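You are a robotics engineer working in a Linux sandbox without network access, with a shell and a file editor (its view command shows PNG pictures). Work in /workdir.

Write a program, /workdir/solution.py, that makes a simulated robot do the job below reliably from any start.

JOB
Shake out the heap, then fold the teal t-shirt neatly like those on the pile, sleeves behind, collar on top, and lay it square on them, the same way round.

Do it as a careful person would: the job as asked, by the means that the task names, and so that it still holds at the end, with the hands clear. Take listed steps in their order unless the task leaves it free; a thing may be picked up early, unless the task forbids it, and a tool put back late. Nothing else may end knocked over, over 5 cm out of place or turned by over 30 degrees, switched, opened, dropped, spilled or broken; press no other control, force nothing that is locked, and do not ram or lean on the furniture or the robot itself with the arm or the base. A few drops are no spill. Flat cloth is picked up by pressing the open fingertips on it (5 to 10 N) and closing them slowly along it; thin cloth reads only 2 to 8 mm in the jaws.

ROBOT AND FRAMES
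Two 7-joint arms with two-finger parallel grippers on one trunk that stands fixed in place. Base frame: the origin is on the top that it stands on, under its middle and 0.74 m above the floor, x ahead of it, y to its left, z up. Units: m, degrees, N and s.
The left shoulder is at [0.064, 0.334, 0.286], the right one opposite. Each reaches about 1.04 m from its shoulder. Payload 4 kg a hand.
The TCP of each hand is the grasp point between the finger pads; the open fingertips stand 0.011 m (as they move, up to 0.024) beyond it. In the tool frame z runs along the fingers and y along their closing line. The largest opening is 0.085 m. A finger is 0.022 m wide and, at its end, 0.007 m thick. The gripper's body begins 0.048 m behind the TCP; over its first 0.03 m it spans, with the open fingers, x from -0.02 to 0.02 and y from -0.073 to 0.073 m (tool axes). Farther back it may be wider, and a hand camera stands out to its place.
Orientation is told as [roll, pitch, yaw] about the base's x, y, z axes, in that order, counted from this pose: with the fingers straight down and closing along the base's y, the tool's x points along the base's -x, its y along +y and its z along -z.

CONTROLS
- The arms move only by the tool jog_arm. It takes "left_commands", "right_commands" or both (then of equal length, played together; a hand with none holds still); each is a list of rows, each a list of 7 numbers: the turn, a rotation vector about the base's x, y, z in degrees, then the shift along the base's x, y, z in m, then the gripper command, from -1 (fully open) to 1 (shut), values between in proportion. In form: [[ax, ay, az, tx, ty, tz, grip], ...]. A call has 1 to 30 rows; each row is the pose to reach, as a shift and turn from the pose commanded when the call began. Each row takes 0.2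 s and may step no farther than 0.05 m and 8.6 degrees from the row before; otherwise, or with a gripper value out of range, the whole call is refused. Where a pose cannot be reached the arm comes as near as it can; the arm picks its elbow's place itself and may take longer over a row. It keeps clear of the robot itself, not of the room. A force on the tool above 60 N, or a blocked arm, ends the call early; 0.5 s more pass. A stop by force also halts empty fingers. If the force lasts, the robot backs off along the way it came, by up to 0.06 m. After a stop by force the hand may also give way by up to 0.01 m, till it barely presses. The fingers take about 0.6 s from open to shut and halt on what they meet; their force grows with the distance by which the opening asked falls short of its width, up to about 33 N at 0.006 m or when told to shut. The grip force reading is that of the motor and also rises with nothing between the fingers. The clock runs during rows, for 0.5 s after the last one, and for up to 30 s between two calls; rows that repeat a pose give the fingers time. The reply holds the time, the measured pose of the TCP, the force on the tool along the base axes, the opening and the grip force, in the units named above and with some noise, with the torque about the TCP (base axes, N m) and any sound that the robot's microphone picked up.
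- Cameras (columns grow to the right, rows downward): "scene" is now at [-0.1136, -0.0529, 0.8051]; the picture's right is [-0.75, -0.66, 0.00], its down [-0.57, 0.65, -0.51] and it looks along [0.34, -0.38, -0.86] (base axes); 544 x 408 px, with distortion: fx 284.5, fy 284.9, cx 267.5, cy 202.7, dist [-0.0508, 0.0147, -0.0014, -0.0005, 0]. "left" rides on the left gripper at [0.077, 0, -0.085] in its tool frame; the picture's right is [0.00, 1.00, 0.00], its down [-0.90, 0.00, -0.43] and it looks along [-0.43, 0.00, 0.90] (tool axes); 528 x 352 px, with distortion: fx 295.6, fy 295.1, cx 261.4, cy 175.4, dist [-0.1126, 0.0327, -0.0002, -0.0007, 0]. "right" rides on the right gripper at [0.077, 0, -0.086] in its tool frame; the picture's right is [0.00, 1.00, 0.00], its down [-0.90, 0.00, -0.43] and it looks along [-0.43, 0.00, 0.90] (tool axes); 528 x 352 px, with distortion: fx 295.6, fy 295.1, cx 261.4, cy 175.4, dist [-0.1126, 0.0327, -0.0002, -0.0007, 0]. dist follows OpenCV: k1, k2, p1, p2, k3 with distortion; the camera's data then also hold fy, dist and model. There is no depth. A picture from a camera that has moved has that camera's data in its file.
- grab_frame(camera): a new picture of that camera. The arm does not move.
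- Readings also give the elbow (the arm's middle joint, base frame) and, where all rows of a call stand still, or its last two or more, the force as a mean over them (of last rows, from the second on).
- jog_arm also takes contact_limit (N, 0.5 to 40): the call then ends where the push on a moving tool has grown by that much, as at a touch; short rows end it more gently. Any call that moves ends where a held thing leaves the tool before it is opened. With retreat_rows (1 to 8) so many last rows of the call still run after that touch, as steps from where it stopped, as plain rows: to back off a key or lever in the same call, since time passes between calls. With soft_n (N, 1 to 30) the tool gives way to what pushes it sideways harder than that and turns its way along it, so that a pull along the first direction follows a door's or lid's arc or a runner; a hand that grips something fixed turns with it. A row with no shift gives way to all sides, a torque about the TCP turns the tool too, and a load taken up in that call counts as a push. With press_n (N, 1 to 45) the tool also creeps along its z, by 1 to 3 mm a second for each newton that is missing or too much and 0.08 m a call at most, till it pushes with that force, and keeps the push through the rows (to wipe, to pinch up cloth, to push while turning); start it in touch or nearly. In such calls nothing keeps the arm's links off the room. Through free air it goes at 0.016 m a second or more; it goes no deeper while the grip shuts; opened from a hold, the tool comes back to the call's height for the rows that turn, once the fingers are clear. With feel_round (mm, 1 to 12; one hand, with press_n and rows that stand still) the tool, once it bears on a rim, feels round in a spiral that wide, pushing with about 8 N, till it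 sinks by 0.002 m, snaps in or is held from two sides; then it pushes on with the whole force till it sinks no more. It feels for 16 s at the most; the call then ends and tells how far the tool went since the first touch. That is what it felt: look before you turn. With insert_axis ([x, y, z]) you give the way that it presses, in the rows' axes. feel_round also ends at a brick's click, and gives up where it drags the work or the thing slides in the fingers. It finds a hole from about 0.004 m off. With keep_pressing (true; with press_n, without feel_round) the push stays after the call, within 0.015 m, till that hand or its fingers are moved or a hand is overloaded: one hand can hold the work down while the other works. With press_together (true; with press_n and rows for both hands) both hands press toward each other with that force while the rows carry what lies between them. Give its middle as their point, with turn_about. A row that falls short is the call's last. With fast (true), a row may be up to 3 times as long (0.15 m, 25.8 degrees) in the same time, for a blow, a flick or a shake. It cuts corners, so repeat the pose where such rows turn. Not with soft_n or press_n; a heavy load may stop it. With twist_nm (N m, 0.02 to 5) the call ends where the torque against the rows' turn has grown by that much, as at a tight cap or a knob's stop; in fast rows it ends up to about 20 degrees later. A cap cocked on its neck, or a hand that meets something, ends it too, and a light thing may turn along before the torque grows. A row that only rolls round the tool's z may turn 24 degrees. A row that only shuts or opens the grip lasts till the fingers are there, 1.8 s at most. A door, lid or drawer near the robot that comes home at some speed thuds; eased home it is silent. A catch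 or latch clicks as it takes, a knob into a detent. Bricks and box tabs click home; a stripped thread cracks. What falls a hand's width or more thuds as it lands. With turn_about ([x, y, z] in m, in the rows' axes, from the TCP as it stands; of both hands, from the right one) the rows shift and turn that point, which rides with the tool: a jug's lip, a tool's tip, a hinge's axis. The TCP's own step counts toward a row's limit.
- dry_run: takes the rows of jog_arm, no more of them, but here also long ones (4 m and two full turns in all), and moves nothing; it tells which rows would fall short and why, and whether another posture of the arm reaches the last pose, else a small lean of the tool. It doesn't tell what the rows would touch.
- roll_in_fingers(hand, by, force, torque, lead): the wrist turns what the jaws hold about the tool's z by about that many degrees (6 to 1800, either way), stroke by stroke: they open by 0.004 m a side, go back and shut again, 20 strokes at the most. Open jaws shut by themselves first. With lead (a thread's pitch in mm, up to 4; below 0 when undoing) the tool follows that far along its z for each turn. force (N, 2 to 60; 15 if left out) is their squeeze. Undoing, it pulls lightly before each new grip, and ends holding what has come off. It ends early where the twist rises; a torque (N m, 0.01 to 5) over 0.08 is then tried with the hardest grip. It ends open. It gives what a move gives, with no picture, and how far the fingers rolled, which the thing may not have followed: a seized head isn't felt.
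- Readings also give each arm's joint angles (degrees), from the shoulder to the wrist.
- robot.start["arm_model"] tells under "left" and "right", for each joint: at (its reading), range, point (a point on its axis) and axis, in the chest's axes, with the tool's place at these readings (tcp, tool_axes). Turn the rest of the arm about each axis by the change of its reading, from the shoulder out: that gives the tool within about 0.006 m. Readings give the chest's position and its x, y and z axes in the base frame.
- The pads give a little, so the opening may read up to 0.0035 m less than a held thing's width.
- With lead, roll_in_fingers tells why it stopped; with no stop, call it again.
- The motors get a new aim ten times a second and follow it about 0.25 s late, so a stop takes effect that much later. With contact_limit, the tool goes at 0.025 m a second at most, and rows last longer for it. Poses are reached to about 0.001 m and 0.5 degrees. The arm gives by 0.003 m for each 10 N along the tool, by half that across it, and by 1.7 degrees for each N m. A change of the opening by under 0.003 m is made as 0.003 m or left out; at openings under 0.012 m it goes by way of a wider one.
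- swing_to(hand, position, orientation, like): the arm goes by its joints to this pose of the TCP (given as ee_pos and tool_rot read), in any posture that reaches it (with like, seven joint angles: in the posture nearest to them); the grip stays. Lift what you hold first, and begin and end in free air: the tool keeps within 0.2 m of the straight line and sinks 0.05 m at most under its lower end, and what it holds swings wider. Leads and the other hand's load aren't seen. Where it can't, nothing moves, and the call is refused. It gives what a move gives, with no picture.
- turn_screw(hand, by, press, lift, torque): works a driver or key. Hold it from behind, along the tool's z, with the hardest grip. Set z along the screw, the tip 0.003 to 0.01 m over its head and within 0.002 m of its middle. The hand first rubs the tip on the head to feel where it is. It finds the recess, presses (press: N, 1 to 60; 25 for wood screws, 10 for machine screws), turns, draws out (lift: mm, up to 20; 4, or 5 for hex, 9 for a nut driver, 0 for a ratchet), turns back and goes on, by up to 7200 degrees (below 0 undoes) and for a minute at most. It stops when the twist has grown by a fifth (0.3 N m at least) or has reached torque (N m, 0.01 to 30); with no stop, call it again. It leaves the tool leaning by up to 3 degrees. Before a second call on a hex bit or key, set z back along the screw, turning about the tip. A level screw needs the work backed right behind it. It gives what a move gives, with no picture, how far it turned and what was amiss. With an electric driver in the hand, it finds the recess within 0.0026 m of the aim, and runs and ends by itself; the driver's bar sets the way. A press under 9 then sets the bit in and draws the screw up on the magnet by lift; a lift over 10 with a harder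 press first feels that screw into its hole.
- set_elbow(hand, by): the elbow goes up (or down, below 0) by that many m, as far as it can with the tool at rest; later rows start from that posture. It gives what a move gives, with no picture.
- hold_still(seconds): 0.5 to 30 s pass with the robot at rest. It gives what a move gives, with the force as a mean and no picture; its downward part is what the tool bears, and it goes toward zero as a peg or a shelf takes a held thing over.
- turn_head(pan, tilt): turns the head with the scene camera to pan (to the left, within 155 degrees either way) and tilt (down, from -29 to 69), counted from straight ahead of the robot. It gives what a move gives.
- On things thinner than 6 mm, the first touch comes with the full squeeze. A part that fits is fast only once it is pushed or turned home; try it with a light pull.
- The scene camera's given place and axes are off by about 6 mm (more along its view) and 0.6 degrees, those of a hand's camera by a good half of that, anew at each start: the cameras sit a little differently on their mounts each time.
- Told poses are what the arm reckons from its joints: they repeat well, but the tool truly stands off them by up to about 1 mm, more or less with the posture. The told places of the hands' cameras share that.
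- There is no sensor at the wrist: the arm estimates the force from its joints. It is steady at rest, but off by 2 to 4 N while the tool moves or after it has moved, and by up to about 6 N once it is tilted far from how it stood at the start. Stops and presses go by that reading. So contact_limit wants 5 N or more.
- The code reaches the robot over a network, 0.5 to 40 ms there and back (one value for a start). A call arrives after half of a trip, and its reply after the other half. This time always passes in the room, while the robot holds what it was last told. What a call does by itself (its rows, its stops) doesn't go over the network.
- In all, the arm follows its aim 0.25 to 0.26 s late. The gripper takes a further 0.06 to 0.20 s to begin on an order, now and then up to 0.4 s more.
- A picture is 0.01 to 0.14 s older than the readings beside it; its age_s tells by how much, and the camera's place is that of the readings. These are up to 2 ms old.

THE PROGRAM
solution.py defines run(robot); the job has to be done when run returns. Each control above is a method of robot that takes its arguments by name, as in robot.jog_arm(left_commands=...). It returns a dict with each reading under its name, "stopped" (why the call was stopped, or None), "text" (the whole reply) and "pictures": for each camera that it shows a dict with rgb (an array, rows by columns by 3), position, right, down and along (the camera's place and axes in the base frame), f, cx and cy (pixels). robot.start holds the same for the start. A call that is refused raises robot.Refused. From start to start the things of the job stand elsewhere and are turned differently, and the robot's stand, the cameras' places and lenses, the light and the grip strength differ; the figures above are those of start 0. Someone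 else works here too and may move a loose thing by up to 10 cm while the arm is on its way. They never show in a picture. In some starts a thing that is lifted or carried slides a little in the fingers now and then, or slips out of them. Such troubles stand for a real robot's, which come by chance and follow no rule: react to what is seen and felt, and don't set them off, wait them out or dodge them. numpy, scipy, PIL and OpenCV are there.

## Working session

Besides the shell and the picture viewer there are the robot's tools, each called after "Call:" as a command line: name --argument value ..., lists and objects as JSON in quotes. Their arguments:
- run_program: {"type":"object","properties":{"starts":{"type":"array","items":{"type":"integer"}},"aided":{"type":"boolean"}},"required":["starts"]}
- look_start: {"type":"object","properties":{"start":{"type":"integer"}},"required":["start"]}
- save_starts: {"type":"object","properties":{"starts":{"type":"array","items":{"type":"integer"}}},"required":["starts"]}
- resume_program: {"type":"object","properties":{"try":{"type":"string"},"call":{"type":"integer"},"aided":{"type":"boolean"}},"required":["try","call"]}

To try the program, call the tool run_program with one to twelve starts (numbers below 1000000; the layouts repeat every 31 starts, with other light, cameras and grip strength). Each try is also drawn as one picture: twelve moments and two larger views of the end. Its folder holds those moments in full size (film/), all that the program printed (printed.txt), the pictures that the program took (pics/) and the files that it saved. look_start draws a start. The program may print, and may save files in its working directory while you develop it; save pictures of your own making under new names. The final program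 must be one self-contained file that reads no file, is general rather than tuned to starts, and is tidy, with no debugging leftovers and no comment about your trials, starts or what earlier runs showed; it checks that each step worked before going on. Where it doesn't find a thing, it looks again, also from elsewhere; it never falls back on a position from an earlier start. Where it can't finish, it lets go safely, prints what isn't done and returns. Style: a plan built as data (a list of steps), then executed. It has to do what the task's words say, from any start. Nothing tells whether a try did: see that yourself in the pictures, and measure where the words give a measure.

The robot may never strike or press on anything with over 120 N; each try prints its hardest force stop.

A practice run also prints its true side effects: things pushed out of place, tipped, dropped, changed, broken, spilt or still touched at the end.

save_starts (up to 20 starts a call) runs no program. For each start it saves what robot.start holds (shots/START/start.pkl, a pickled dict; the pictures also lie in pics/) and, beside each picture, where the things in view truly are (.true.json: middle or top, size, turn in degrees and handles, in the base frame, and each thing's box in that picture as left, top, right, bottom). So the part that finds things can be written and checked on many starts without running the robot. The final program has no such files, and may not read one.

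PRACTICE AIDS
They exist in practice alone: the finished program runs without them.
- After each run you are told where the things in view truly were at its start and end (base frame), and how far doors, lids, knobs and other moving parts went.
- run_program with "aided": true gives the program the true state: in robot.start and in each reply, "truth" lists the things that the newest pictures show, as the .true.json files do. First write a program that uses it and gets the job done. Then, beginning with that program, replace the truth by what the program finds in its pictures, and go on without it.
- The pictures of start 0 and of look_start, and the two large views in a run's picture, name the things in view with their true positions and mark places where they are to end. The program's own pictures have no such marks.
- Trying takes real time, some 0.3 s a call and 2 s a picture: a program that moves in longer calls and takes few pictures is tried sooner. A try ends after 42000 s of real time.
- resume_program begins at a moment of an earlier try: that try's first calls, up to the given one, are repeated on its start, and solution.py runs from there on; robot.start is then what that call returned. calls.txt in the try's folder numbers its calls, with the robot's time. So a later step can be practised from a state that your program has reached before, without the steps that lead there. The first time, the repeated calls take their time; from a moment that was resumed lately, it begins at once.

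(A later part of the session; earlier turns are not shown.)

```bash
cd /workdir/src; cat c_robot.py
```

```text
# ---------------------------------------------------------------- moving the robot

FULL_GAP = 0.085
HOVER = 0.17                # the least height at which an arm swings
PRESS, TOUCH, FIRM_GRIP, EMPTY_GAP = 7.0, 8.0, 12.0, 0.0008
SHUT_TIPS = 0.021           # how far the shut fingers, pressed, reach beyond the TCP


def grip_command(gap):
    return float(np.clip(1 - 2 * gap / FULL_GAP, -1, 1))


def other_hand(hand):
    return HANDS[1 - HANDS.index(hand)]


def stride(a, b, step, turn):
    """How many rows it takes from one pose to the next."""
    return max(norm(b[:3] - a[:3]) / step, norm(b[3:6] - a[3:6]) / turn)


def shaded(eye, points, balls, radii):
    """Which points some balls hide from an eye."""
    rays, offsets = unit(points - eye[..., None, :]), balls - eye[..., None, :]
    along = rays @ np.swapaxes(offsets, -1, -2)
    miss = (offsets ** 2).sum(-1)[..., None, :] - along ** 2
    return ((along > 0.15) & (miss < radii ** 2)).any(-1)


def view_poses(hand, points, heights=(0.38, 0.44, 0.5, 0.56)):
    """Poses from which a hand's camera looks down on some points, and their costs."""
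    middle = (points.min(0) + points.max(0)) / 2
    home = unit(SHOULDER[hand][:2] - middle)
    yaw, height, shift = (v.ravel() for v in np.meshgrid(
        np.arange(0, 360, 20), heights, (-0.07, 0, 0.07, 0.15, 0.25)))
    eye = lifted(middle + shift[:, None] * home, height)
    lean = np.degrees(np.arctan2(shift, height))[:, None] * home - 18 * heading(yaw)
    poses = np.c_[eye, yaw, lean]
    axes = tool_axes(poses)
    poses[:, :3] -= axes @ HAND_CAMERA + tcp_shift(axes)
    local = (lifted(points, 0.0) - eye[:, None]) @ axes @ HAND_CAMERA_AXES
    x, y = np.moveaxis(local[..., :2] / np.maximum(local[..., 2:], 1e-3), -1, 0)
    arm = Arm(hand, poses)
    hidden = ((np.abs(x) > 0.86) | (np.abs(y) > 0.56) | behind_fingers(x, y)
              | shaded(eye, lifted(points, 0.0), arm.balls, ARM_RADII))
    return poses, arm.strain() + 25 * hidden.mean(-1) + 7 * height + (shift / 0.09) ** 2


class Rig:
    """The robot, moved by poses and routes."""

    def __init__(self, robot):
        self.robot, self.state = robot, dict(robot.start)
        self.gap = {hand: self.state[hand + '_width'] for hand in HANDS}
        self.camera_error = {}      # by how much each is off to its right and down, in effect

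    def call(self, name, **arguments):
        try:
            reply = getattr(self.robot, name)(**arguments)
        except self.robot.Refused as refusal:
            raise Trouble(f'the robot refused a move ({refusal})') from refusal
        self.state.update(reply)
        return reply

    def axes(self, hand):
        turn = Rotation.from_euler('xyz', self.state[hand + '_tool_rot'], degrees=True)
        return turn.as_matrix() * [-1, 1, -1]

    def pose(self, hand):
        axes = self.axes(hand)
        lean = np.degrees(np.arccos(np.clip(-axes[2, 2], -1, 1))) * unit(-axes[:2, 2])
        pose = np.r_[self.state[hand + '_ee_pos'] - tcp_shift(axes), 0, lean]
        x, y, _ = axes[:, 0] @ tool_axes(pose)
        pose[3] = -np.degrees(np.arctan2(y, x))
        return pose

    def holds(self, hand):
        return self.gap[hand] == 0 and self.state[hand + '_width'] > EMPTY_GAP

    def play(self, rows, **options):
        """Play rows of pose and gap for one or both hands; tells why it stopped, if it did."""
        count = len(next(iter(rows.values())))
        for part in np.array_split(np.arange(count), -(-count // 29)):
            commands = {}
            for hand, track in rows.items():
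                turn = Rotation.from_matrix(tool_axes(track[part]) @ self.axes(hand).T)
                moves = np.c_[turn.as_rotvec(degrees=True), tcp_of(track[part]) - self.state[hand + '_ee_pos'],
                              [grip_command(gap) for gap in track[part, 6]]]
                halfway = np.r_[moves[0, :6] / 2, moves[0, 6]]
                commands[hand + '_commands'] = [halfway.tolist()] + moves.tolist()
                self.gap[hand] = track[part[-1], 6]
            stopped = self.call('jog_arm', **commands, **options)['stopped']
            if stopped:
                return stopped
        return None

    def arrive(self, rows, **options):
        stopped = self.play(rows, **options)
        if stopped:
            raise Trouble(f'a move was stopped ({stopped})')
        for hand, track in rows.items():
            if norm(track[-1, :3] - self.pose(hand)[:3]) > 0.02:
                BALKED[hand].append(Arm(hand, track[-1, :6]).balls)
                raise Trouble(f'the {hand} hand fell short')

    def rows(self, route, first=0, last=None):
        """Rows from where the hands are through some keys of a route."""
        rows = {hand: [] for hand in route.keys}
        now = {hand: self.pose(hand) for hand in route.keys}
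        for hand, pose in now.items():
            yaw = route.poses[hand][first, 3]
            pose[3] = yaw + wrap(pose[3] - yaw)
        for i in range(len(next(iter(route.keys.values()))))[first:last]:
            count = 1 + int(max(stride(now[hand], route.poses[hand][i], keys[i].step,
                                       155 * keys[i].step) for hand, keys in route.keys.items()))
            for hand, keys in route.keys.items():
                way = np.linspace(now[hand], route.poses[hand][i], count + 1)[1:]
                rows[hand] += [np.r_[pose, keys[i].gap] for pose in way]
                now[hand] = way[-1]
        return {hand: np.array(track) for hand, track in rows.items()}

    def follow(self, route, first=0, last=None, **options):
        self.arrive(self.rows(route, first, last), **options)

    def rests(self, hand):
        """Poses at which an idle hand may wait, the present one first."""
        centre = SHOULDER[hand][:2]
        return np.array([self.pose(hand)] + [[*(centre + 0.38 * heading(way)), 0.27, way, 0, 0]
                                             for way in np.sign(centre[1]) * np.array([0, 30, 60, 90])])

    def rest_beside(self, hand, balls, extra=0.0):
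        """The nearest rest that keeps a hand clear of the other arm's balls, and its cost."""
        rests = self.rests(hand)
        room = gap_between(Arm(hand, rests[:, None]).balls, ARM_RADII, balls, ARM_RADII).min(-1)
        cost = ramp(room, 0.14, 0.06) + ramp(rests[:, 2], 0.12, 0.09) + extra + 0.1 * np.arange(len(rests))
        return rests[cost.argmin()], cost.min()

    def elbow_drift(self, hand):
        return norm(Arm(hand, self.pose(hand)).elbow - self.state[hand + '_elbow'])

    def raise_elbows(self):
        """Undo the sideways drift that the elbows pick up as the wrists turn."""
        for hand in HANDS:
            if self.elbow_drift(hand) > 0.14:
                self.call('set_elbow', hand=hand, by=0.2)

    def swing(self, hand, pose):
        """Take an empty hand to a pose by its joints, elbow up; tells whether the way was free."""
        if np.allclose(pose[:3], self.pose(hand)[:3], atol=0.003) and self.elbow_drift(hand) < 0.1:
            if np.allclose(tool_axes(pose), self.axes(hand), atol=0.02):
                return True
        turn = Rotation.from_matrix(tool_axes(pose) * [-1, 1, -1])
        try:
            self.call('swing_to', hand=hand, position=tcp_of(pose).tolist(),
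                      orientation=turn.as_euler('xyz', degrees=True).tolist(),
                      like=np.array(Arm(hand, pose).joints()).tolist())
        except Trouble:
            return False
        return norm(pose[:3] - self.pose(hand)[:3]) < 0.02

    def travel(self, goals):
        """Take the empty hands to their goals in turn, by way of their rests if they would meet."""
        def crowded(hand):
            idle = other_hand(hand)
            return Arm(hand, goals[hand]).crowding(Arm(idle, self.pose(idle)).balls)
        for aside in ((), HANDS[:1], HANDS[1:], HANDS):
            for hand in aside:
                self.swing(hand, self.rests(hand)[2])
            first, second = sorted(HANDS, key=crowded)
            if self.swing(first, goals[first]):
                if self.swing(second, goals[second]):
                    return True
            elif self.swing(second, goals[second]) and self.swing(first, goals[first]):
                return True
        return False

    def approach(self, route):
        """Go to a route's first keys; a hand with no part in it waits out of the way."""
        if route.cost > 4 * TOO_HARD:
            raise Trouble('the cloth lies where the hands cannot get at it')
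        goals = {hand: poses[0] for hand, poses in route.poses.items()}
        for hand in set(HANDS) - set(goals):
            busy = other_hand(hand)
            goals[hand] = self.rest_beside(hand, Arm(busy, route.poses[busy]).balls)[0]
        if not self.travel(goals):
            raise Trouble("the arms are in each other's way")

    def work_fingers(self, hands, gaps, rise=0.0, **options):
        rows = [[0, 0, 0, 0, 0, rise, grip_command(gap)] for gap in gaps]
        self.call('jog_arm', **{hand + '_commands': rows for hand in hands}, **options)
        self.gap.update({hand: gaps[-1] for hand in hands})

    def pinch(self, route, firm=True):
        """Come down from a route's first keys, press the fingertips on the cloth and close."""
        try:
            self.follow(route, 1, 2)
        except Trouble as trouble:
            raise Missed(str(trouble)) from trouble
        commands = {}
        for hand, keys in route.keys.items():
            shut = [[0, 0, 0, *keys[1].slide.tolist(), 0, 1]] * (2 if keys[1].slide.any() else 1)
            commands[hand + '_commands'] = [[0] * 6 + [grip_command(keys[1].gap)]] * 3 + shut
            self.gap[hand] = 0.0
        self.call('jog_arm', **commands, press_n=PRESS)
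        weak = [hand for hand in route.keys if firm and self.state[hand + '_gripper_force'] < FIRM_GRIP]
        if weak:
            self.work_fingers(weak, [0.0, 0.011, 0.0], rise=0.004)
        for hand in route.keys:
            if not self.holds(hand):
                raise Missed(f'the {hand} hand caught no cloth')

    def feel_height(self, xy):
        """The height of what lies at a place, by a light touch of the shut fingers."""
        heights = (HOVER + 0.02, HOVER - 0.04, SHUT_TIPS + 0.005, HOVER + 0.02)
        route = min((solve_either([[Key(lifted(xy, z), yaw, freedom='pinch') for z in heights]])
                     for yaw in (0, 45, 90, 135)), key=lambda option: option.cost)
        hand, = route.keys
        self.approach(route)
        self.work_fingers([hand], [0.0])
        self.follow(route, 1, 2)
        height = np.inf
        for _ in range(4):              # a stop counts once it comes twice at the same height
            before, touched = height, self.play(self.rows(route, 2, 3), contact_limit=TOUCH)
            height = self.pose(hand)[2] - SHUT_TIPS
            if not touched or before - height < 0.006:
                break
        self.follow(route, 3)
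        return min(before, height + 0.002) if touched else 0.0

    def picture(self, camera):
        """A picture at rest; a hand's fingers are first opened to its sides."""
        if camera in HANDS:
            self.work_fingers([camera], [FULL_GAP])
        data = self.call('grab_frame', camera=camera)['pictures'][camera]
        balls = np.vstack([Arm(hand, self.pose(hand)).balls for hand in HANDS] + [BODY_BALLS[:, :3]])
        return Picture(data, balls, np.r_[ARM_RADII, ARM_RADII, BODY_BALLS[:, 3]], camera in HANDS,
                       self.camera_error.get(camera, (0.0, 0.0)))

    def calibrate(self, hand, xy):
        """Find a hand camera's error from two looks at a place, with the hand turned round."""
        poses, cost = view_poses(hand, ring(xy, 0.12), heights=(0.5,))
        eyes = tcp_of(poses) + tool_axes(poses) @ HAND_CAMERA
        pairs = (cost[:, None] + cost + 8 * heading(poses[:, None, 3] - poses[:, 3])[..., 0]
                 + 1e4 * norm(eyes[:, None] - eyes))
        idle, views = other_hand(hand), []
        for i in np.unravel_index(pairs.argmin(), pairs.shape):
            if not self.travel({hand: poses[i], idle: self.rests(idle)[3]}):
                return
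            views.append(TopView(self.picture(hand), Frame(xy, 0.0), half=0.24, cell=0.001))
        shift, likeness = views[1].shift_from(views[0])
        if likeness > 0.4:
            turned = (views[1].picture.axes - views[0].picture.axes)[:, :2]
            self.camera_error[hand] = np.linalg.lstsq(turned, lifted(shift, 0.0), rcond=None)[0]

    def stand_over(self, points, shun=None):
        """Bring the hand camera with the best view of some points above them; tells whose."""
        options = []
        for hand in HANDS:
            poses, cost = view_poses(hand, points)
            now = self.pose(hand)
            cost = cost + norm(poses[:, :3] - now[:3]) + 6 * (hand == shun)
            cost += np.abs(Arm(hand, poses).twist - Arm(hand, now).twist) / 300
            idle, unlike = other_hand(hand), np.abs(wrap(poses[:, 3] - poses[cost.argmin(), 3])) > 50
            for i in (cost.argmin(), np.where(unlike, cost, np.inf).argmin()):
                eye = tcp_of(poses[i]) + tool_axes(poses[i]) @ HAND_CAMERA
                hidden = shaded(eye, lifted(points, 0.0), Arm(idle, self.rests(idle)).balls, ARM_RADII + 0.03)
                rest, more = self.rest_beside(idle, Arm(hand, poses[i, None]).balls, 30 * hidden.mean(-1))
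                options.append((cost[i] + more, hand, {hand: poses[i], idle: rest}))
        for _, hand, goals in sorted(options, key=lambda option: option[0]):
            if self.travel(goals):
                return hand
        raise Trouble("neither hand gets over the cloth to look at it")
```

```bash
cd /workdir/src; cat e_routes.py
```

```text
# ---------------------------------------------------------------- routes
# A flat shirt's frame has its origin at the neck, with s running to the hem.
# That of a folded one has it in the middle, with s running to the collar.

SHIRT_LENGTH = 0.43
HEM_HOLD, SLEEVE_HOLD, COLLAR_HOLD = 0.305, 0.43, 0.128     # between the hands, with the cloth taut
EASIEST = np.array([0.42, 0.0])             # the middle of what both hands reach
PINCH_GAP = 0.045
TIP_HEIGHT, LAID_HEIGHT = 0.03, 0.037       # of the TCP, as it is about to pinch and to let go
SLEEVE_AT = 0.11                            # s at which a sleeve is taken
SHOULDERS_OUT = 0.057, 0.067                # t at which a shoulder is taken, least and most
LONGER = 0.014                              # the folded shirt, collar and all, than the pile looks
FOLD_TAKES = 0.025                          # of the length of its upper half
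CARRY_OUT = 0.06                            # t at which the folded shirt is taken
CARRY_LEAN, CARRY_SPLAY = 15, 20            # the wrists lean back and apart as they lay it down


def ground(pile, xy, margin=0.0):
    return pile.top if np.min(pile.outside(xy)) < margin else 0.0


def fingertips(xy, yaw, gap):
    return Frame(xy, yaw).at(0.0, np.array([-1, 1]) * (gap / 2 + 0.004))


def beside(pile, xy, inward, gap):
    """A pinch, moved along its closing line till both fingertips come down beside the pile."""
    for shift in sorted(np.arange(-0.021, 0.045, 0.003), key=abs):
        if (pile.outside(fingertips(xy + shift * inward, bearing(inward) + 90, gap)) > 0.015).all():
            return xy + shift * inward
    return xy


def pinch_keys(pile, xy, yaw, gap=PINCH_GAP, slack=0.0, thickness=0.0, slide=(0.0, 0.0)):
    low = ground(pile, fingertips(xy, yaw, gap), 0.012) + thickness + TIP_HEIGHT
    return [Key(point, yaw, gap, freedom='pinch', slack=slack, slide=np.array(slide))
            for point in (lifted(xy + slide, max(HOVER, low + 0.12)), lifted(xy, low))]


def release_keys(last, gap, away=(0.0, 0.0)):
    """Open the fingers, sweep the cloth's edge flat with them and rise."""
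    opened = replace(last, gap=gap)
    return [opened] + [replace(opened, point=last.point + lifted(away, z))
                       for z in (0.0, HOVER - TIP_HEIGHT)]


def hold_keys(holds, step=0.045):
    """Keys for both hands from rows of middle x, y, z, the way faced and the hands' distance."""
    keys = {hand: [] for hand in HANDS}
    for *middle, facing, distance in holds:
        for hand, side in zip(HANDS, (0.5, -0.5)):
            point = middle + lifted(side * distance * heading(facing + 90), 0.0)
            keys[hand].append(Key(point, facing + 90, step=step))
    return keys


def blend(start, goal):
    """Holds that lead from one to another in short strides, turning the short way."""
    change = np.array(goal, float) - start
    change[3] = wrap(change[3])
    count = int(max(norm(change[:3]) / 0.16, abs(change[3]) / 40)) + 1
    return [start + change * (i + 1) / count for i in range(count)]


def clear_of_shoulders(hold, room=0.36):
    """A hold, moved out till neither hand is close to its own shoulder."""
    hold = np.array(hold)
    for hand, (key,) in hold_keys([hold]).items():
        out = key.point[:2] - SHOULDER[hand][:2]
        hold[:2] += max(room - norm(out), 0) * unit(out)
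    return hold


def joined(*parts):
    return {hand: [key for part in parts for key in part[hand]] for hand in parts[0]}


def arch_keys(first, goal, rise, lean, sweep=0.03):
    """Carry an edge over in an arch from a key, and let it go with the wrist leaning ahead."""
    start, keys = first.point + lifted(first.slide, 0.0), []
    way = goal + TIP_HEIGHT * UP - start
    ahead = unit(way[:2])
    for share, up in ((0.08, 0.45), (0.3, 0.88), (0.55, 1.0), (0.82, 0.62), (1, 0)):
        point = start + way * [share, share, np.sqrt(share)] + up * rise * UP
        keys.append(Key(point, first.yaw, lean=share * lean * ahead, step=0.03))
    return keys + release_keys(keys[-1], 0.022, sweep * ahead)


@dataclass
class Lay:
    """Laying a hanging shirt down along a frame, from where its low end first touches."""
    frame: Frame
    forward: bool       # whether the hands move the way that they face
    drop: float         # how far the shirt hangs down
    run: float          # how far the hands travel
    width: float        # between the hands
    narrowed: float     # the most of that at the end
    low: float          # the height at which they let go
    cost: float = 0.0

    def facing(self):
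        return self.frame.angle + (0 if self.forward else 180)

    def lift_keys(self, grips, pile, slack):
        """Pinch two points (the left hand's first) and raise the shirt by them till it hangs."""
        line = grips[0] - grips[1]
        raised = np.array([*np.mean(grips, 0), 0.15, bearing(line) - 90, norm(line)])
        hang = [*self.frame.at(0.13), self.drop + 0.045, self.facing(), norm(line)]
        pinches = {hand: pinch_keys(pile, xy, bearing(line), slack=slack) for hand, xy in zip(HANDS, grips)}
        rising = {hand: [replace(key, slack=0.7 * slack)] for hand, (key,) in hold_keys([raised]).items()}
        return joined(pinches, rising, hold_keys(blend(raised, hang)))

    def lay_keys(self, pile, near=0.0):
        facing = near + wrap(self.facing() - near)
        holds = [[*self.frame.at(0.0), self.drop + 0.04, facing, self.width]]
        for share in (0, 0.25, 0.5, 0.77, 1):
            height = (self.drop + 0.01) * (1 - share) + self.low * share ** 3
            width = self.width - max(self.width - self.narrowed, 0) * share ** 3
            holds.append([*self.frame.at(min(share * max(self.run, self.drop - 0.02), self.run)),
                          height, facing, width])
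        keys = hold_keys(holds, 0.04)
        ahead = heading(self.frame.angle)
        for track in keys.values():
            for key in track:
                key.point[2] = max(key.point[2], ground(pile, key.point[:2], 0.025) + LAID_HEIGHT)
            track[-2].lean, track[-1].lean = 15 * ahead, 30 * ahead
            track += release_keys(track[-1], 0.03, 0.025 * ahead)
        return keys

    def route(self, grips, pile, slack):
        """The whole way from the pinch to letting go, and how many of its keys are the lift."""
        lift = self.lift_keys(grips, pile, slack)
        keys = joined(lift, self.lay_keys(pile, lift['left'][-1].yaw - 90))
        return solve(keys, pile), len(lift['left'])

    def from_collar(self):
        """The lay that puts the shirt in the same place, held by its collar instead of its hem."""
        frame = Frame(self.frame.at(self.run), self.frame.angle + 180)
        return Lay(frame, not self.forward, self.drop - 0.01, self.run - 0.03, COLLAR_HOLD, np.inf, self.low)


def raised_by(pile, flat):
    """How high the hem half of a flat shirt lies."""
    return ground(pile, flat.at(0.28))


def side_tracks(flat, side, edges, pile):
    """Fold a side onto the back by one or two points of its edge: rows of s, t and the crease's t."""
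    tracks, gap, inward = [], 0.042, heading(flat.angle - 90 * side)
    step = raised_by(pile, flat)
    pull = (0.005 + step / 3) * (len(edges) - 1)
    for (s, out, crease), apart in zip(edges, (-pull, pull)):
        start = beside(pile, flat.at(s, side * (out - 0.005)), inward, gap)
        flap = max(side * flat.of(start)[1] - crease - gap / 2, 0)
        way = max(2 * flap + gap / 2, out - crease)
        goal = start + way * inward + apart * heading(flat.angle)
        level = np.interp(pile.outside(goal), (0.01, 0.08), (step, 0))
        keys = pinch_keys(pile, start, flat.angle, gap, slide=gap / 2 * inward)
        tracks.append(keys + arch_keys(keys[-1], lifted(goal, level + 0.015), min(0.05, 0.7 * way), 35))
    return tracks


def half_tracks(flat, shoulders, pile):
    """Fold the collar half onto the hem half by the shoulders, given as (s, t).

    If the hem half lies on the pile, it is first drawn back till the fold meets the pile's edge.
    """
    tracks, step = [], raised_by(pile, flat)
    for s, t in shoulders:
        grip = s + 0.014
        keys = pinch_keys(pile, flat.at(grip, t), flat.angle + 90)
        goal, rise = flat.at(2 * (pile.length + LONGER + FOLD_TAKES) - grip, t), 0.09
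        if step:
            free = pile.length + LONGER - grip - 0.004
            yaw = keys[0].yaw + wrap(pile.angle - flat.angle)
            back, up = (free + 0.042) * heading(55)
            keys += [Key(lifted(flat.at(grip + 0.02, t), step + 0.12), yaw, step=0.03),
                     Key(lifted(pile.at(-pile.length / 2 - back, t), step + TIP_HEIGHT + up), yaw, step=0.02)]
            goal, rise = pile.at(free + 0.002 - pile.length / 2, t), 0.03
        tracks.append(keys + arch_keys(keys[-1], lifted(goal, step + 0.022), rise, 0, sweep=0.035))
    return tracks


def carry_tracks(folded, pile, deeper=0.0):
    """Lift the folded shirt by its fold and draw it over the pile, collar end first."""
    out, inset, length = min(CARRY_OUT, folded.width / 2 - 0.018), 0.02 + deeper, folded.length
    grip, top, apart = inset - length / 2, length + pile.top + 0.055, 2 * out + 0.006
    first, last = length / 2 + 0.015, inset + 0.009 - length / 2
    holds = [np.array([*folded.at(grip + share * length), z, folded.angle, apart])
             for share, z in ((0.05, ground(pile, folded.origin) + 0.45 * length), (0.3, top))]
    across = blend(holds[-1], [*pile.at(first), top, pile.angle, apart])
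    holds += [clear_of_shoulders(hold) for hold in across[:-1]] + across[-1:]
    for s, z in ((first - 0.02, length - 0.01), (0.005, 0.64 * length), (last + 0.03, 0.08), (last, 0.042)):
        holds.append([*pile.at(s), pile.top + z, holds[-1][3], apart])
    tracks, back = [], -heading(pile.angle)
    for track, side in zip(hold_keys(holds, 0.03).values(), (1, -1)):
        keys = pinch_keys(pile, folded.at(grip, side * out), folded.angle + 90, 0.055, thickness=0.012)
        for key, share, splay in zip(track[-5:], (0, 0, 0.4, 0.8, 1), (1, 1, 1, 0.5, 0)):
            key.lean = share * CARRY_LEAN * back + splay * CARRY_SPLAY * side * heading(pile.angle + 90)
            key.stiff = 0.022
        tracks.append(keys + track + release_keys(track[-1], 0.03, 0.035 * back))
    return tracks


def push_track(pile, goal):
    """Slide the pile along its length to a goal, with the open fingertips behind its lowest shirt."""
    way = np.sign(pile.of(goal.origin)[0])
    start, end = (box.at(-way * (box.length / 2 + room)) for box, room in ((pile, 0.035), (goal, 0.004)))
    behind = -way * heading(pile.angle)
    points = ([lifted(start + 0.02 * behind, HOVER)] + list(lifted(np.linspace(start, end, 4), 0.021))
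              + [lifted(end + 0.02 * behind, 0.021), lifted(end + 0.05 * behind, HOVER)])
    return [Key(point, pile.angle, FULL_GAP, 25 * behind, 'pinch', step=0.025) for point in points]


# ---------------------------------------------------------------- where to do it

def mirrored(points):
    return np.array([(s, side * t) for s, t in points for side in (1, -1)])


NECK_AT = 0.035                             # from where the hands start to lay the shirt
FLAT_EDGE = np.array([(0, 0.055), (0.04, 0.13), (0.11, 0.215), (0.17, 0.2), (0.22, 0.16),
                      (0.29, 0.16), (0.36, 0.16), (0.42, 0.16)]) + [NECK_AT, 0]
FLAT_GRIPS = mirrored([(0.03, 0.07), (0.11, 0.215), (0.4, 0.15), (0.48, 0.07)]) + [NECK_AT, 0]
FOLDED_AT = 0.38                            # s of the middle of the folded shirt
FOLDED_EDGE = mirrored([(-0.115, 0.095), (0, 0.095), (0.115, 0.095), (0.115, 0)]) + [NECK_AT + FOLDED_AT, 0]
SHAKEN_RUN, SHAKEN_END = 0.29, 0.34         # the hands' way, and their distance at its end
DRAPED_RUN, DRAPED_END = 0.41, 0.28         # the same, laying it flat over the pile
HEM_BEYOND = 0.04, 0.025                    # how far past the pile's end they go then
SHAKEN_EDGE = np.array([(0.0, 0.15), (0.04, 0.16), (0.12, 0.16), (0.2, 0.16), (SHAKEN_RUN, 0.17)])
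SHAKEN_HEM = mirrored([(0.042, 0.152)])


class Places:
    """Frames all over the table, in rows that follow the pile, with what speaks against each."""

    def __init__(self, table, pile, edge, grips, forward, turn):
        ticks = np.arange(-45, 46) * 0.02
        origins = pile.at(ticks[:, None], ticks[None, :]).reshape(-1, 2)
        origins = origins[(table.outside(origins) < 0.02) & (origins[:, 0] > 0) & (norm(origins) < 0.8)]
        angles = wrap(pile.angle + np.arange(0, 360, 10))
        self.origins = np.repeat(origins, len(angles), 0)
        self.angles = np.tile(angles, len(origins))
        middle = Frame(self.origins, self.angles).at(edge[:, 0].mean())
        askew = np.abs(wrap(self.angles + (0 if forward else 180) - 0.5 * bearing(middle)))
        keep = (askew < turn) & (table.outside(middle) < -0.1) & (middle[:, 0] > 0.1)
        self.origins, self.angles = self.origins[keep], self.angles[keep]
        self.cloth, held = self.points(mirrored(np.vstack([edge, edge[1::2] / [1, 3]]))), self.points(grips)
        reach = np.stack([norm(held - SHOULDER[hand][:2]) for hand in HANDS])
        s, t = Frame(self.origins[:, None], self.angles[:, None]).of(POSTS[:, :2])
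        beside = np.max([np.abs(t) - np.interp(s, *edge.T), edge[0, 0] - s, s - edge[-1, 0]], 0)
        self.cost = ((askew[keep] / 70) ** 2 + (norm(middle[keep] - EASIEST) / 0.3) ** 2
                     + ramp(table.outside(self.cloth), -0.04, 0.04).sum(-1)
                     + 2 * ramp(beside - POSTS[:, 2], 0.05, -0.01).sum(-1)
                     + (ramp(reach, 0.3, 0.13) + ramp(reach, 0.55, 0.75)).min(0).sum(-1)
                     + 0.3 * ramp(reach, 0.6, 0.95).max(0).sum(-1)
                     + ramp(norm(held[..., None, :] - POSTS[:, :2]) - POSTS[:, 2], 0.13, 0.05).sum((-1, -2)))

    def points(self, local):
        return Frame(self.origins[:, None], self.angles[:, None]).at(*local.T)

    def best(self, count, apart):
        """Some of the cheapest frames that aren't much alike, with their costs."""
        cost, found = self.cost.copy(), []
        while len(found) < count and np.isfinite(cost).any():
            i = cost.argmin()
            found.append((Frame(self.origins[i], self.angles[i]), cost[i]))
            cost[(norm(self.origins - self.origins[i]) < apart)
                 & (np.abs(wrap(self.angles - self.angles[i])) < 15)] = np.inf
        return found


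def cheapest(candidates, cost_of):
    """The candidate with the least sum of its given and its worked out cost."""
    best, least = None, np.inf
    for candidate, cost in candidates:
        if cost + 2.5 < least:
            cost += cost_of(candidate, least - cost)
            if cost < least:
                best, least = candidate, cost
    return best, least


def plan_pile_place(pile):
    """Where both hands reach the pile: as it stands, or else drawn nearer along its length."""
    def effort(place, _):
        landing = [track[-8:] for track in carry_tracks(place, place)]
        pushes = [] if place is pile else [push_track(pile, place), push_track(place, pile)]
        return 2 * solve_either(landing, place).cost + sum(solve_either([push]).cost for push in pushes)
    nearer = [(replace(pile, origin=pile.at(-way)), 12 + 25 * way) for way in np.arange(0.1, 0.36, 0.05)]
    return cheapest([(pile, 0.0)] + nearer, effort)[0]


def frames_over_pile(table, pile):
    """Frames that put the hem half square on the pile and its corners just beyond, with their costs."""
    frames = []
    for beyond, aside, turn in itertools.product(HEM_BEYOND, (0.0, 0.008, -0.008), (0, -3, 3, -6, 6)):
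        middle = Frame(pile.at(0.0, aside), pile.angle + turn)
        frame = Frame(middle.at(pile.length / 2 + beyond - DRAPED_RUN), middle.angle)
        tips = frame.at(*mirrored([(NECK_AT + SLEEVE_AT, 0.2), (DRAPED_RUN - 0.01, 0.14)]).T)
        frames.append((frame, 8 + 2 * HEM_BEYOND.index(beyond) + (aside / 0.008) ** 2 + (turn / 4) ** 2
                       + (np.maximum(table.outside(tips) / 0.015 + 0.7, 0) ** 2).sum()))
    return sorted(frames, key=lambda pair: pair[1])[:10]


def plan_flat_lay(table, pile, place, forward):
    """Where to fold: clear of the pile if there is room, else with the hem half square on it."""
    def lay_at(frame):
        if raised_by(pile, frame):
            return Lay(frame, forward, SHIRT_LENGTH, DRAPED_RUN, HEM_HOLD, DRAPED_END, LAID_HEIGHT)
        return Lay(frame, forward, SHIRT_LENGTH, SHIRT_LENGTH, HEM_HOLD, np.inf, LAID_HEIGHT)

    def effort(frame, enough):
        lay, flat = lay_at(frame), Frame(frame.at(NECK_AT), frame.angle)
        cost = solve(lay.lay_keys(pile), pile).cost
        edges = [(SLEEVE_AT, 0.21, 0.08), (lay.run - 0.025, 0.155, 0.09)]
        later = [(half_tracks(flat, mirrored([(0.005, SHOULDERS_OUT[0])]), pile), pile)]
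        later += [(side_tracks(flat, side, edges, pile), pile) for side in (1, -1)]
        if not raised_by(pile, flat):
            folded = replace(pile, origin=flat.at(FOLDED_AT), angle=flat.angle)
            later.append((carry_tracks(folded, place), place))
        for tracks, obstacle in later:
            if cost < enough:
                cost += 0.5 * min(solve_either(tracks, obstacle).cost, 10 * TOO_HARD)
        return cost

    places = Places(table, pile, FLAT_EDGE, FLAT_GRIPS, forward, 85)
    places.cost += (ramp(pile.outside(places.cloth).min(-1), 0.05, 0.02)
                    + ramp(place.outside(places.points(FOLDED_EDGE)).min(-1), 0.07, 0.04)
                    + ramp(table.outside(places.points(FOLDED_EDGE)).max(-1), -0.03, 0.01))
    frame, cost = cheapest(places.best(8, 0.03), effort)
    if forward and cost > 2 * TOO_HARD:
        frame, cost = min((frame, cost), cheapest(frames_over_pile(table, pile), effort), key=lambda pair: pair[1])
    return frame and replace(lay_at(frame), cost=cost)


def plan_flat_lays(table, pile, place):
    """The best flat lay going forward and going back, unless one is far worse than the other."""
    lays = [lay for forward in (True, False) if (lay := plan_flat_lay(table, pile, place, forward))]
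    return {lay.forward: lay for lay in lays if all(lay.cost < other.cost + 4 * TOO_HARD for other in lays)}


def spreads(hem, face_up, flat_lays, pile, deeper=0.0):
    """The best way to take a hem by its corners and lay the shirt face down: cost, lay, route, count.

    The corners are the left and the right one as seen from outside the shirt.
    """
    across = unit(hem[0] - hem[1])
    options, homes = [], np.array([SHOULDER[hand][:2] for hand in HANDS])
    for order in sorted(([0, 1], [1, 0]), key=lambda order: (norm(hem[order] - homes) ** 2).sum()):
        lay = flat_lays.get(face_up == (order[0] == 0))
        if lay and all(lay.cost < option[0] for option in options):
            grips = hem + (0.005 + deeper) * heading(bearing(across) - 90) + np.outer([-0.022, 0.022], across)
            route, count = lay.route(grips[order], pile, 20)
            options.append((route.cost + lay.cost, lay, route, count))
    return min(options, key=lambda option: option[0], default=(np.inf, None, None, 0))


def plan_shaken_lay(table, pile, flat_lays):
    """Where to lay the shaken shirt so that its hem can be taken, whichever side is up."""
    candidates = []
    for forward in (True, False):
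        places = Places(table, pile, SHAKEN_EDGE, SHAKEN_HEM, forward, 110)
        hem = places.points(mirrored([(0.04, 0.16), (0.04, 0.08), (0.04, 0.0)])[:-1])
        ends = places.points(mirrored([(SHAKEN_RUN, SHAKEN_END / 2)])[::1 if forward else -1])
        reach = norm(ends - np.array([SHOULDER[hand][:2] for hand in HANDS]))
        places.cost += (ramp(pile.outside(hem), 0.09, 0.045).sum(-1)
                        + ramp(table.outside(hem), -0.06, 0.0).sum(-1)
                        + 0.4 * (pile.outside(places.cloth) < 0.04).sum(-1)
                        + 2 * (ramp(reach, 0.3, 0.13) + ramp(reach, 0.6, 0.8)).sum(-1))
        candidates += [(Lay(frame, forward, 0.31, SHAKEN_RUN, SLEEVE_HOLD, SHAKEN_END, 0.06), cost)
                       for frame, cost in places.best(14, 0.1)]
    best = min(flat_lays.values(), key=lambda lay: lay.cost)
    least, cramped = best.cost, raised_by(pile, best.frame)

    def effort(lay, enough):
        cost, faces = solve(lay.lay_keys(pile), pile).cost, [lay.forward] if cramped else [False, True]
        for face_up in faces:
            if cost < enough:
                cost += (spreads(lay.frame.at(*SHAKEN_HEM.T), face_up, flat_lays, pile)[0] - least) / len(faces)
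        return cost

    lay, cost = cheapest(sorted(candidates, key=lambda pair: pair[1]), effort)
    return lay and replace(lay, cost=cost)
```

```bash
cd /workdir/src; sed -n 1,260p f_steps.py
```

```text
# ---------------------------------------------------------------- the steps

STRETCH_FORCE = 5.0
SHAKE = [(0.1, -0.03), (-0.01, 0.005)] * 2 + [(0.0, 0.0)] * 3       # out and up, row by row
MOVED = 0.03
PRINT_AREA = 0.002          # of the print on a folded shirt, at the least
DOT_AREA = 0.0003           # this much of its lower dots shows that the front is up
PRINT_REACH = 0.24          # from the hem to just beyond the lowest dot
BODY = np.arange(0.23, 0.39, 0.02)          # s between the sleeves and the hem
CREASES = 0.02, 0.005       # inside the pile's edge at sleeve and hem: the carry opens them again


def bounds(points, margin):
    """Points round a cloud of points, a margin out from it."""
    ways = heading(np.arange(0, 360, 15))
    return points[(points @ ways.T).argmax(0)] + margin * ways


def collar_points(frame, s):
    """Where to take a shirt by its collar, which lies at s and points along the frame."""
    return [Corner(frame.at(s, side * COLLAR_HOLD / 2), -heading(frame.angle)) for side in (1, -1)]


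def towards_print(box, print_frame):
    """A folded shirt's box, moved and turned partway to where its print shows its middle to be."""
    aside = np.clip(0.7 * box.of(print_frame.at(-box.length / 4))[1], -0.02, 0.02)
    turn = np.clip(wrap(print_frame.angle - box.angle) / 2, -6, 6)
    return replace(box, origin=box.at(0.0, aside), angle=box.angle + turn)


class Job:
    """What is known of the scene, and the steps that the plan is made of."""

    def __init__(self, robot):
        self.rig = Rig(robot)
        self.table = self.pile = self.pile_view = None
        self.home = None            # where the pile stood before it was drawn nearer
        self.place = None           # where it has to stand for both hands to reach it
        self.around = None          # points round the shirt, as last seen or laid
        self.shaken_lay = None      # where to lay it once it is shaken out
        self.flat_lays = {}         # where to lay it for folding, going forward or not
        self.view = None            # the newest view from above
        self.laid = None            # the frame along which it was last laid, from the hem
        self.flat = None            # the shirt's own frame, once it lies flat
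        self.outline = None         # its edge, but for what the pile confuses
        self.folded = None          # its box, once it is folded
        self.taut = None            # how much of a hem's width it was last held by
        self.collar = None          # two points to take it by, should it have to be unfolded
        self.stackings = 0          # how often it was laid on the pile since it was folded
        self.refolds = 0
        self.on_pile = False        # whether its hem half lies on the pile
        self.deeper = 0.0           # how much farther in to pinch, after a miss

    # ---- looking

    def look(self, points, angle=0.0, height=CLOTH_HEIGHT, shun=None):
        hand = self.rig.stand_over(points, shun)
        middle = (points.min(0) + points.max(0)) / 2
        self.view = TopView(self.rig.picture(hand), Frame(middle, angle), height)
        return self.view, hand

    def survey(self):
        """Find the table and all teal cloth with the head's camera; gives points round the cloth."""
        rig = self.rig
        pan, tilt = rig.state['head pan, tilt']
        for turn in (None, 0, 50, -50, 100, -100):
            if turn is not None:
                rig.travel({hand: rig.rests(hand)[-1] for hand in HANDS})
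                rig.call('turn_head', pan=float(np.clip(pan + turn, -150, 150)), tilt=tilt)
            picture = rig.picture('scene')
            view = TopView(picture, Frame(np.zeros(2), 0.0), 0.02, half=1.0, cell=0.005)
            cloth = np.any([np.zeros_like(view.clear)] + view.pieces(view.teal), 0)
            if view.area(cloth) > 0.025 and norm(np.ptp(view.xy[cloth], axis=0)) > 0.3:
                self.table = self.table or find_table(picture)
                return bounds(view.xy[cloth], 0.04)
        raise Trouble("I can't see the heap and the pile")

    def folded_in(self, view, near, least_print=DOT_AREA):
        """The cells of the folded, printed shirt that lies nearest to a place."""
        found = [whole for whole in view.garments()
                 if view.area(whole & view.printed) > least_print and view.area(whole) < 0.075]
        if not found:
            raise Trouble("I can't make out a folded shirt")
        return min(found, key=lambda whole: norm(view.xy[whole].mean(0) - near))

    def look_for_folded(self, points, near, angle=0.0, height=0.03, least_print=DOT_AREA):
        """A view of a folded shirt and its cells; if one hand doesn't make it out, the other looks."""
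        view, hand = self.look(points, angle, height)
        with suppress(Trouble):
            return view, self.folded_in(view, near, least_print)
        view, _ = self.look(bounds(points, 0.06), angle, height, shun=hand)
        return view, self.folded_in(view, near, least_print)

    def pile_stands(self, view):
        """Whether there is still cloth all over the pile's place."""
        return view.area(view.covered_by(self.pile, -0.02) & view.clear & ~view.cloth) < 0.0045

    def measure_pile(self, near):
        """Find the pile's edges from above and, the first time, its height by touch."""
        view, whole = self.look_for_folded(ring(near, 0.19), near, least_print=PRINT_AREA)
        near = view.xy[whole].mean(0)
        top = self.pile.top if self.pile else self.rig.feel_height(near)
        if top < 0.01:
            raise Trouble("the pile isn't where I saw it", 'find')
        view = TopView(view.picture, view.frame, 0.7 * top)
        whole = self.folded_in(view, near)
        to_collar = view.xy[whole].mean(0) - view.xy[whole & view.printed].mean(0)
        self.pile = replace(fit_box(view.outline(whole), bearing(to_collar), 20), top=top)
        self.pile_view = TopView(view.picture, self.pile, top, half=0.13)

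    def shirt_in(self, view):
        """The loose shirt's cells, with those of the pile if it touches that."""
        pile = view.covered_by(self.pile, 0.012)
        parts = [part for part in view.pieces(view.cloth) if view.area(part & ~pile) > 0.004]
        if not parts:
            raise Trouble("I can't see the shirt", 'find')
        return parts[0]

    def look_at_shirt(self, angle=0.0, height=CLOTH_HEIGHT):
        """A view of the whole shirt, taken anew from elsewhere if some of its edge is hidden."""
        shun, looks = None, []
        for allowed in (0.04, 0.08, 1):
            view, hand = self.look(self.around, angle, height, shun)
            shirt = self.shirt_in(view)
            loose = shirt & ~view.covered_by(self.pile, 0.012)
            self.around = bounds(view.xy[shirt if self.on_pile else loose], 0.03)
            rim = view.morph(loose, cv2.MORPH_DILATE, 0.006) & ~view.morph(shirt, cv2.MORPH_DILATE, 0.002)
            looks.append(((~view.clear[rim]).mean(), view, shirt))
            if looks[-1][0] < allowed:
                break
            shun = hand if shun is None else None
        _, view, shirt = min(looks, key=lambda look: look[0])
        outline = view.outline(shirt)
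        self.view, self.outline = view, outline[~view.sample(view.covered_by(self.pile, 0.01), outline)]
        return view, shirt

    def front_is_up(self, view, shirt, hem):
        """Whether the print's lower dots show where they can't be the pile's; s runs from the hem."""
        s, t = hem.of(view.xy)
        own = ~view.covered_by(self.pile, 0.03) | (s < PRINT_REACH) & (np.abs(t) < 0.1)
        return view.area(view.lower_print & shirt & own) > DOT_AREA

    def out(self, side, station):
        """How far the flat shirt's edge lies from its axis."""
        s, t = self.flat.of(self.outline)
        return farthest(side * t, s, station)

    def middles(self, stations):
        """Points midway between the shirt's sides."""
        t = np.array([(self.out(1, s) - self.out(-1, s)) / 2 for s in stations])
        if np.isfinite(t).sum() < 2:
            raise Trouble("I can't make out the shirt's sides", 'unfold')
        return self.flat.at(stations, t)[np.isfinite(t)]

    def align(self, points):
        """Run the shirt's axis through some points, and start it at the collar."""
        s, t = self.flat.of(points)
        slope = np.mean((s - s.mean()) * t) / (s.var() + 0.0005)
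        axis = Frame(self.flat.at(s.mean(), t.mean()), self.flat.angle + np.degrees(np.arctan(slope)))
        self.flat = Frame(axis.at(axis.of(self.outline)[0].min()), axis.angle)

    def align_strip(self):
        if self.on_pile:
            self.align(np.vstack([self.middles(np.arange(0.04, 0.11, 0.015))] + [self.laid.origin] * 2))
        else:
            self.align(self.middles(np.arange(0.05, 0.39, 0.02)))

    def sleeve_tips(self):
        """The outermost points near the collar of the shirt as it was laid."""
        s, t = self.laid.of(self.outline)
        return [Corner(self.outline[np.argmax(side * t + 0.5 * s - (s < s.max() - 0.2))],
                       heading(self.laid.angle - 110 * side)) for side in (1, -1)]

    def hem_corners(self):
        """The left and the right corner of the hem, as seen from outside the shirt."""
        s, t = self.laid.of(self.outline)
        for weight in (1.3, 0.6, 0.2):      # of being low against being far out
            hem = np.array([self.outline[np.argmax(side * t - weight * s - (s > s.min() + 0.12))]
                            for side in (1, -1)])
            if 0.17 < norm(hem[0] - hem[1]) < 0.5:
                return hem
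        raise Trouble("the hem doesn't lie out straight", 'shake')

    def hem_at(self, side, least):
        """How far along the shirt one of its hem's corners lies."""
        s, t = self.flat.of(self.outline)
        return s[np.argmax(np.where(side * t > least, s + side * t, -1))]

    def shift_under(self, hand, xy):
        """By about how much the cloth round a point lies otherwise than in the last view."""
        then = self.view
        now = TopView(self.rig.picture(hand), Frame(xy, 0.0), then.height, half=0.1)
        seen = now.clear & then.sample(then.clear & ~then.covered_by(self.pile, 0.02), now.xy)
        differ = (now.teal != then.sample(then.teal, now.xy)) & seen & ~now.covered_by(self.pile, 0.02)
        return 2 * now.cell * ndimage.distance_transform_edt(differ)[norm(now.xy - xy) < 0.04].max()

    def farthest_corners(self, view, shirt):
        """The two corners of a heap that lie farthest apart."""
        off_pile = ~view.covered_by(self.pile, 0.02)
        free = [corner for corner in corners(view.outline(shirt)) if view.sample(off_pile, corner.point)]
        if len(free) < 2:
            raise Trouble("I can't see two corners to take the shirt by", 'find')
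        return max(itertools.combinations(free, 2), key=lambda pair: norm(pair[0].point - pair[1].point))

    # ---- handling

    def hold(self):
        """The middle between the hands, the way that they face and their distance."""
        left, right = (self.rig.pose(hand)[:3] for hand in HANDS)
        return np.array([*(left + right) / 2, bearing(left - right) - 90, norm(left - right)])

    def route_on(self, keys):
        """A route that goes on from where the hands are, with the cameras on the same sides."""
        for hand, track in keys.items():
            pose = self.rig.pose(hand)
            turn = 180 * round((pose[3] - track[0].yaw) / 180)
            here = Key(pose[:3], pose[3], lean=pose[4:], freedom='fixed')
            keys[hand] = [here] + [replace(key, yaw=key.yaw + turn) for key in track]
        return solve(keys, self.pile, turns=(0,))

    def stretch(self, lay):
        """Draw the hands apart till the cloth is taut; gives the hold."""
        for attempt in range(4):
            hold = self.hold()
            wider = hold_keys([[*hold[:4], lay.width + 0.1]])
            self.rig.play(self.rig.rows(self.route_on(wider), 1), contact_limit=STRETCH_FORCE)
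            self.check_hold(HANDS, 'drawn taut')
            if self.hold()[4] > 0.93 * lay.width or attempt and self.hold()[4] < hold[4] + 0.012:
                break
        return self.hold()

    def check_hold(self, hands, when):
        if not all(self.rig.holds(hand) for hand in hands):
            raise Trouble(f'the shirt slipped out as it was {when}', 'shake')

    def shake(self, hold, slack):
        rows, frame = {}, Frame(np.zeros(2), hold[3])
        way = np.sign(frame.of(EASIEST - hold[:2])[0]) or 1.0
        for hand, inward in zip(HANDS, (-slack / 2, slack / 2)):
            moves = [lifted(frame.at(way * out, inward), up) for out, up in SHAKE]
            rows[hand] = np.r_[self.rig.pose(hand), 0] + np.pad(moves, ((0, 0), (0, 4)))
        self.rig.arrive(rows, fast=True)
        self.check_hold(HANDS, 'shaken')

    def grasp(self, route, firm=True):
        """Go over a route's pinches, see that the cloth is still there and take it."""
        self.rig.approach(route)
        for hand, keys in route.keys.items():
            if self.shift_under(hand, keys[1].point[:2]) > MOVED:
                raise Trouble('the shirt has been moved', 'find')
        self.rig.pinch(route, firm)

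    def shake_and_lay(self, lay, route, lift_count):
        """Pick the shirt up by two points, draw it taut, shake it and lay it down."""
        rig = self.rig
        self.grasp(route)
        self.laid, self.collar, self.on_pile = None, None, False
        self.around = bounds(lay.frame.at(*mirrored(FLAT_EDGE * [lay.run / SHIRT_LENGTH, 1]).T), 0.04)
        rig.follow(route, 2, lift_count)
```

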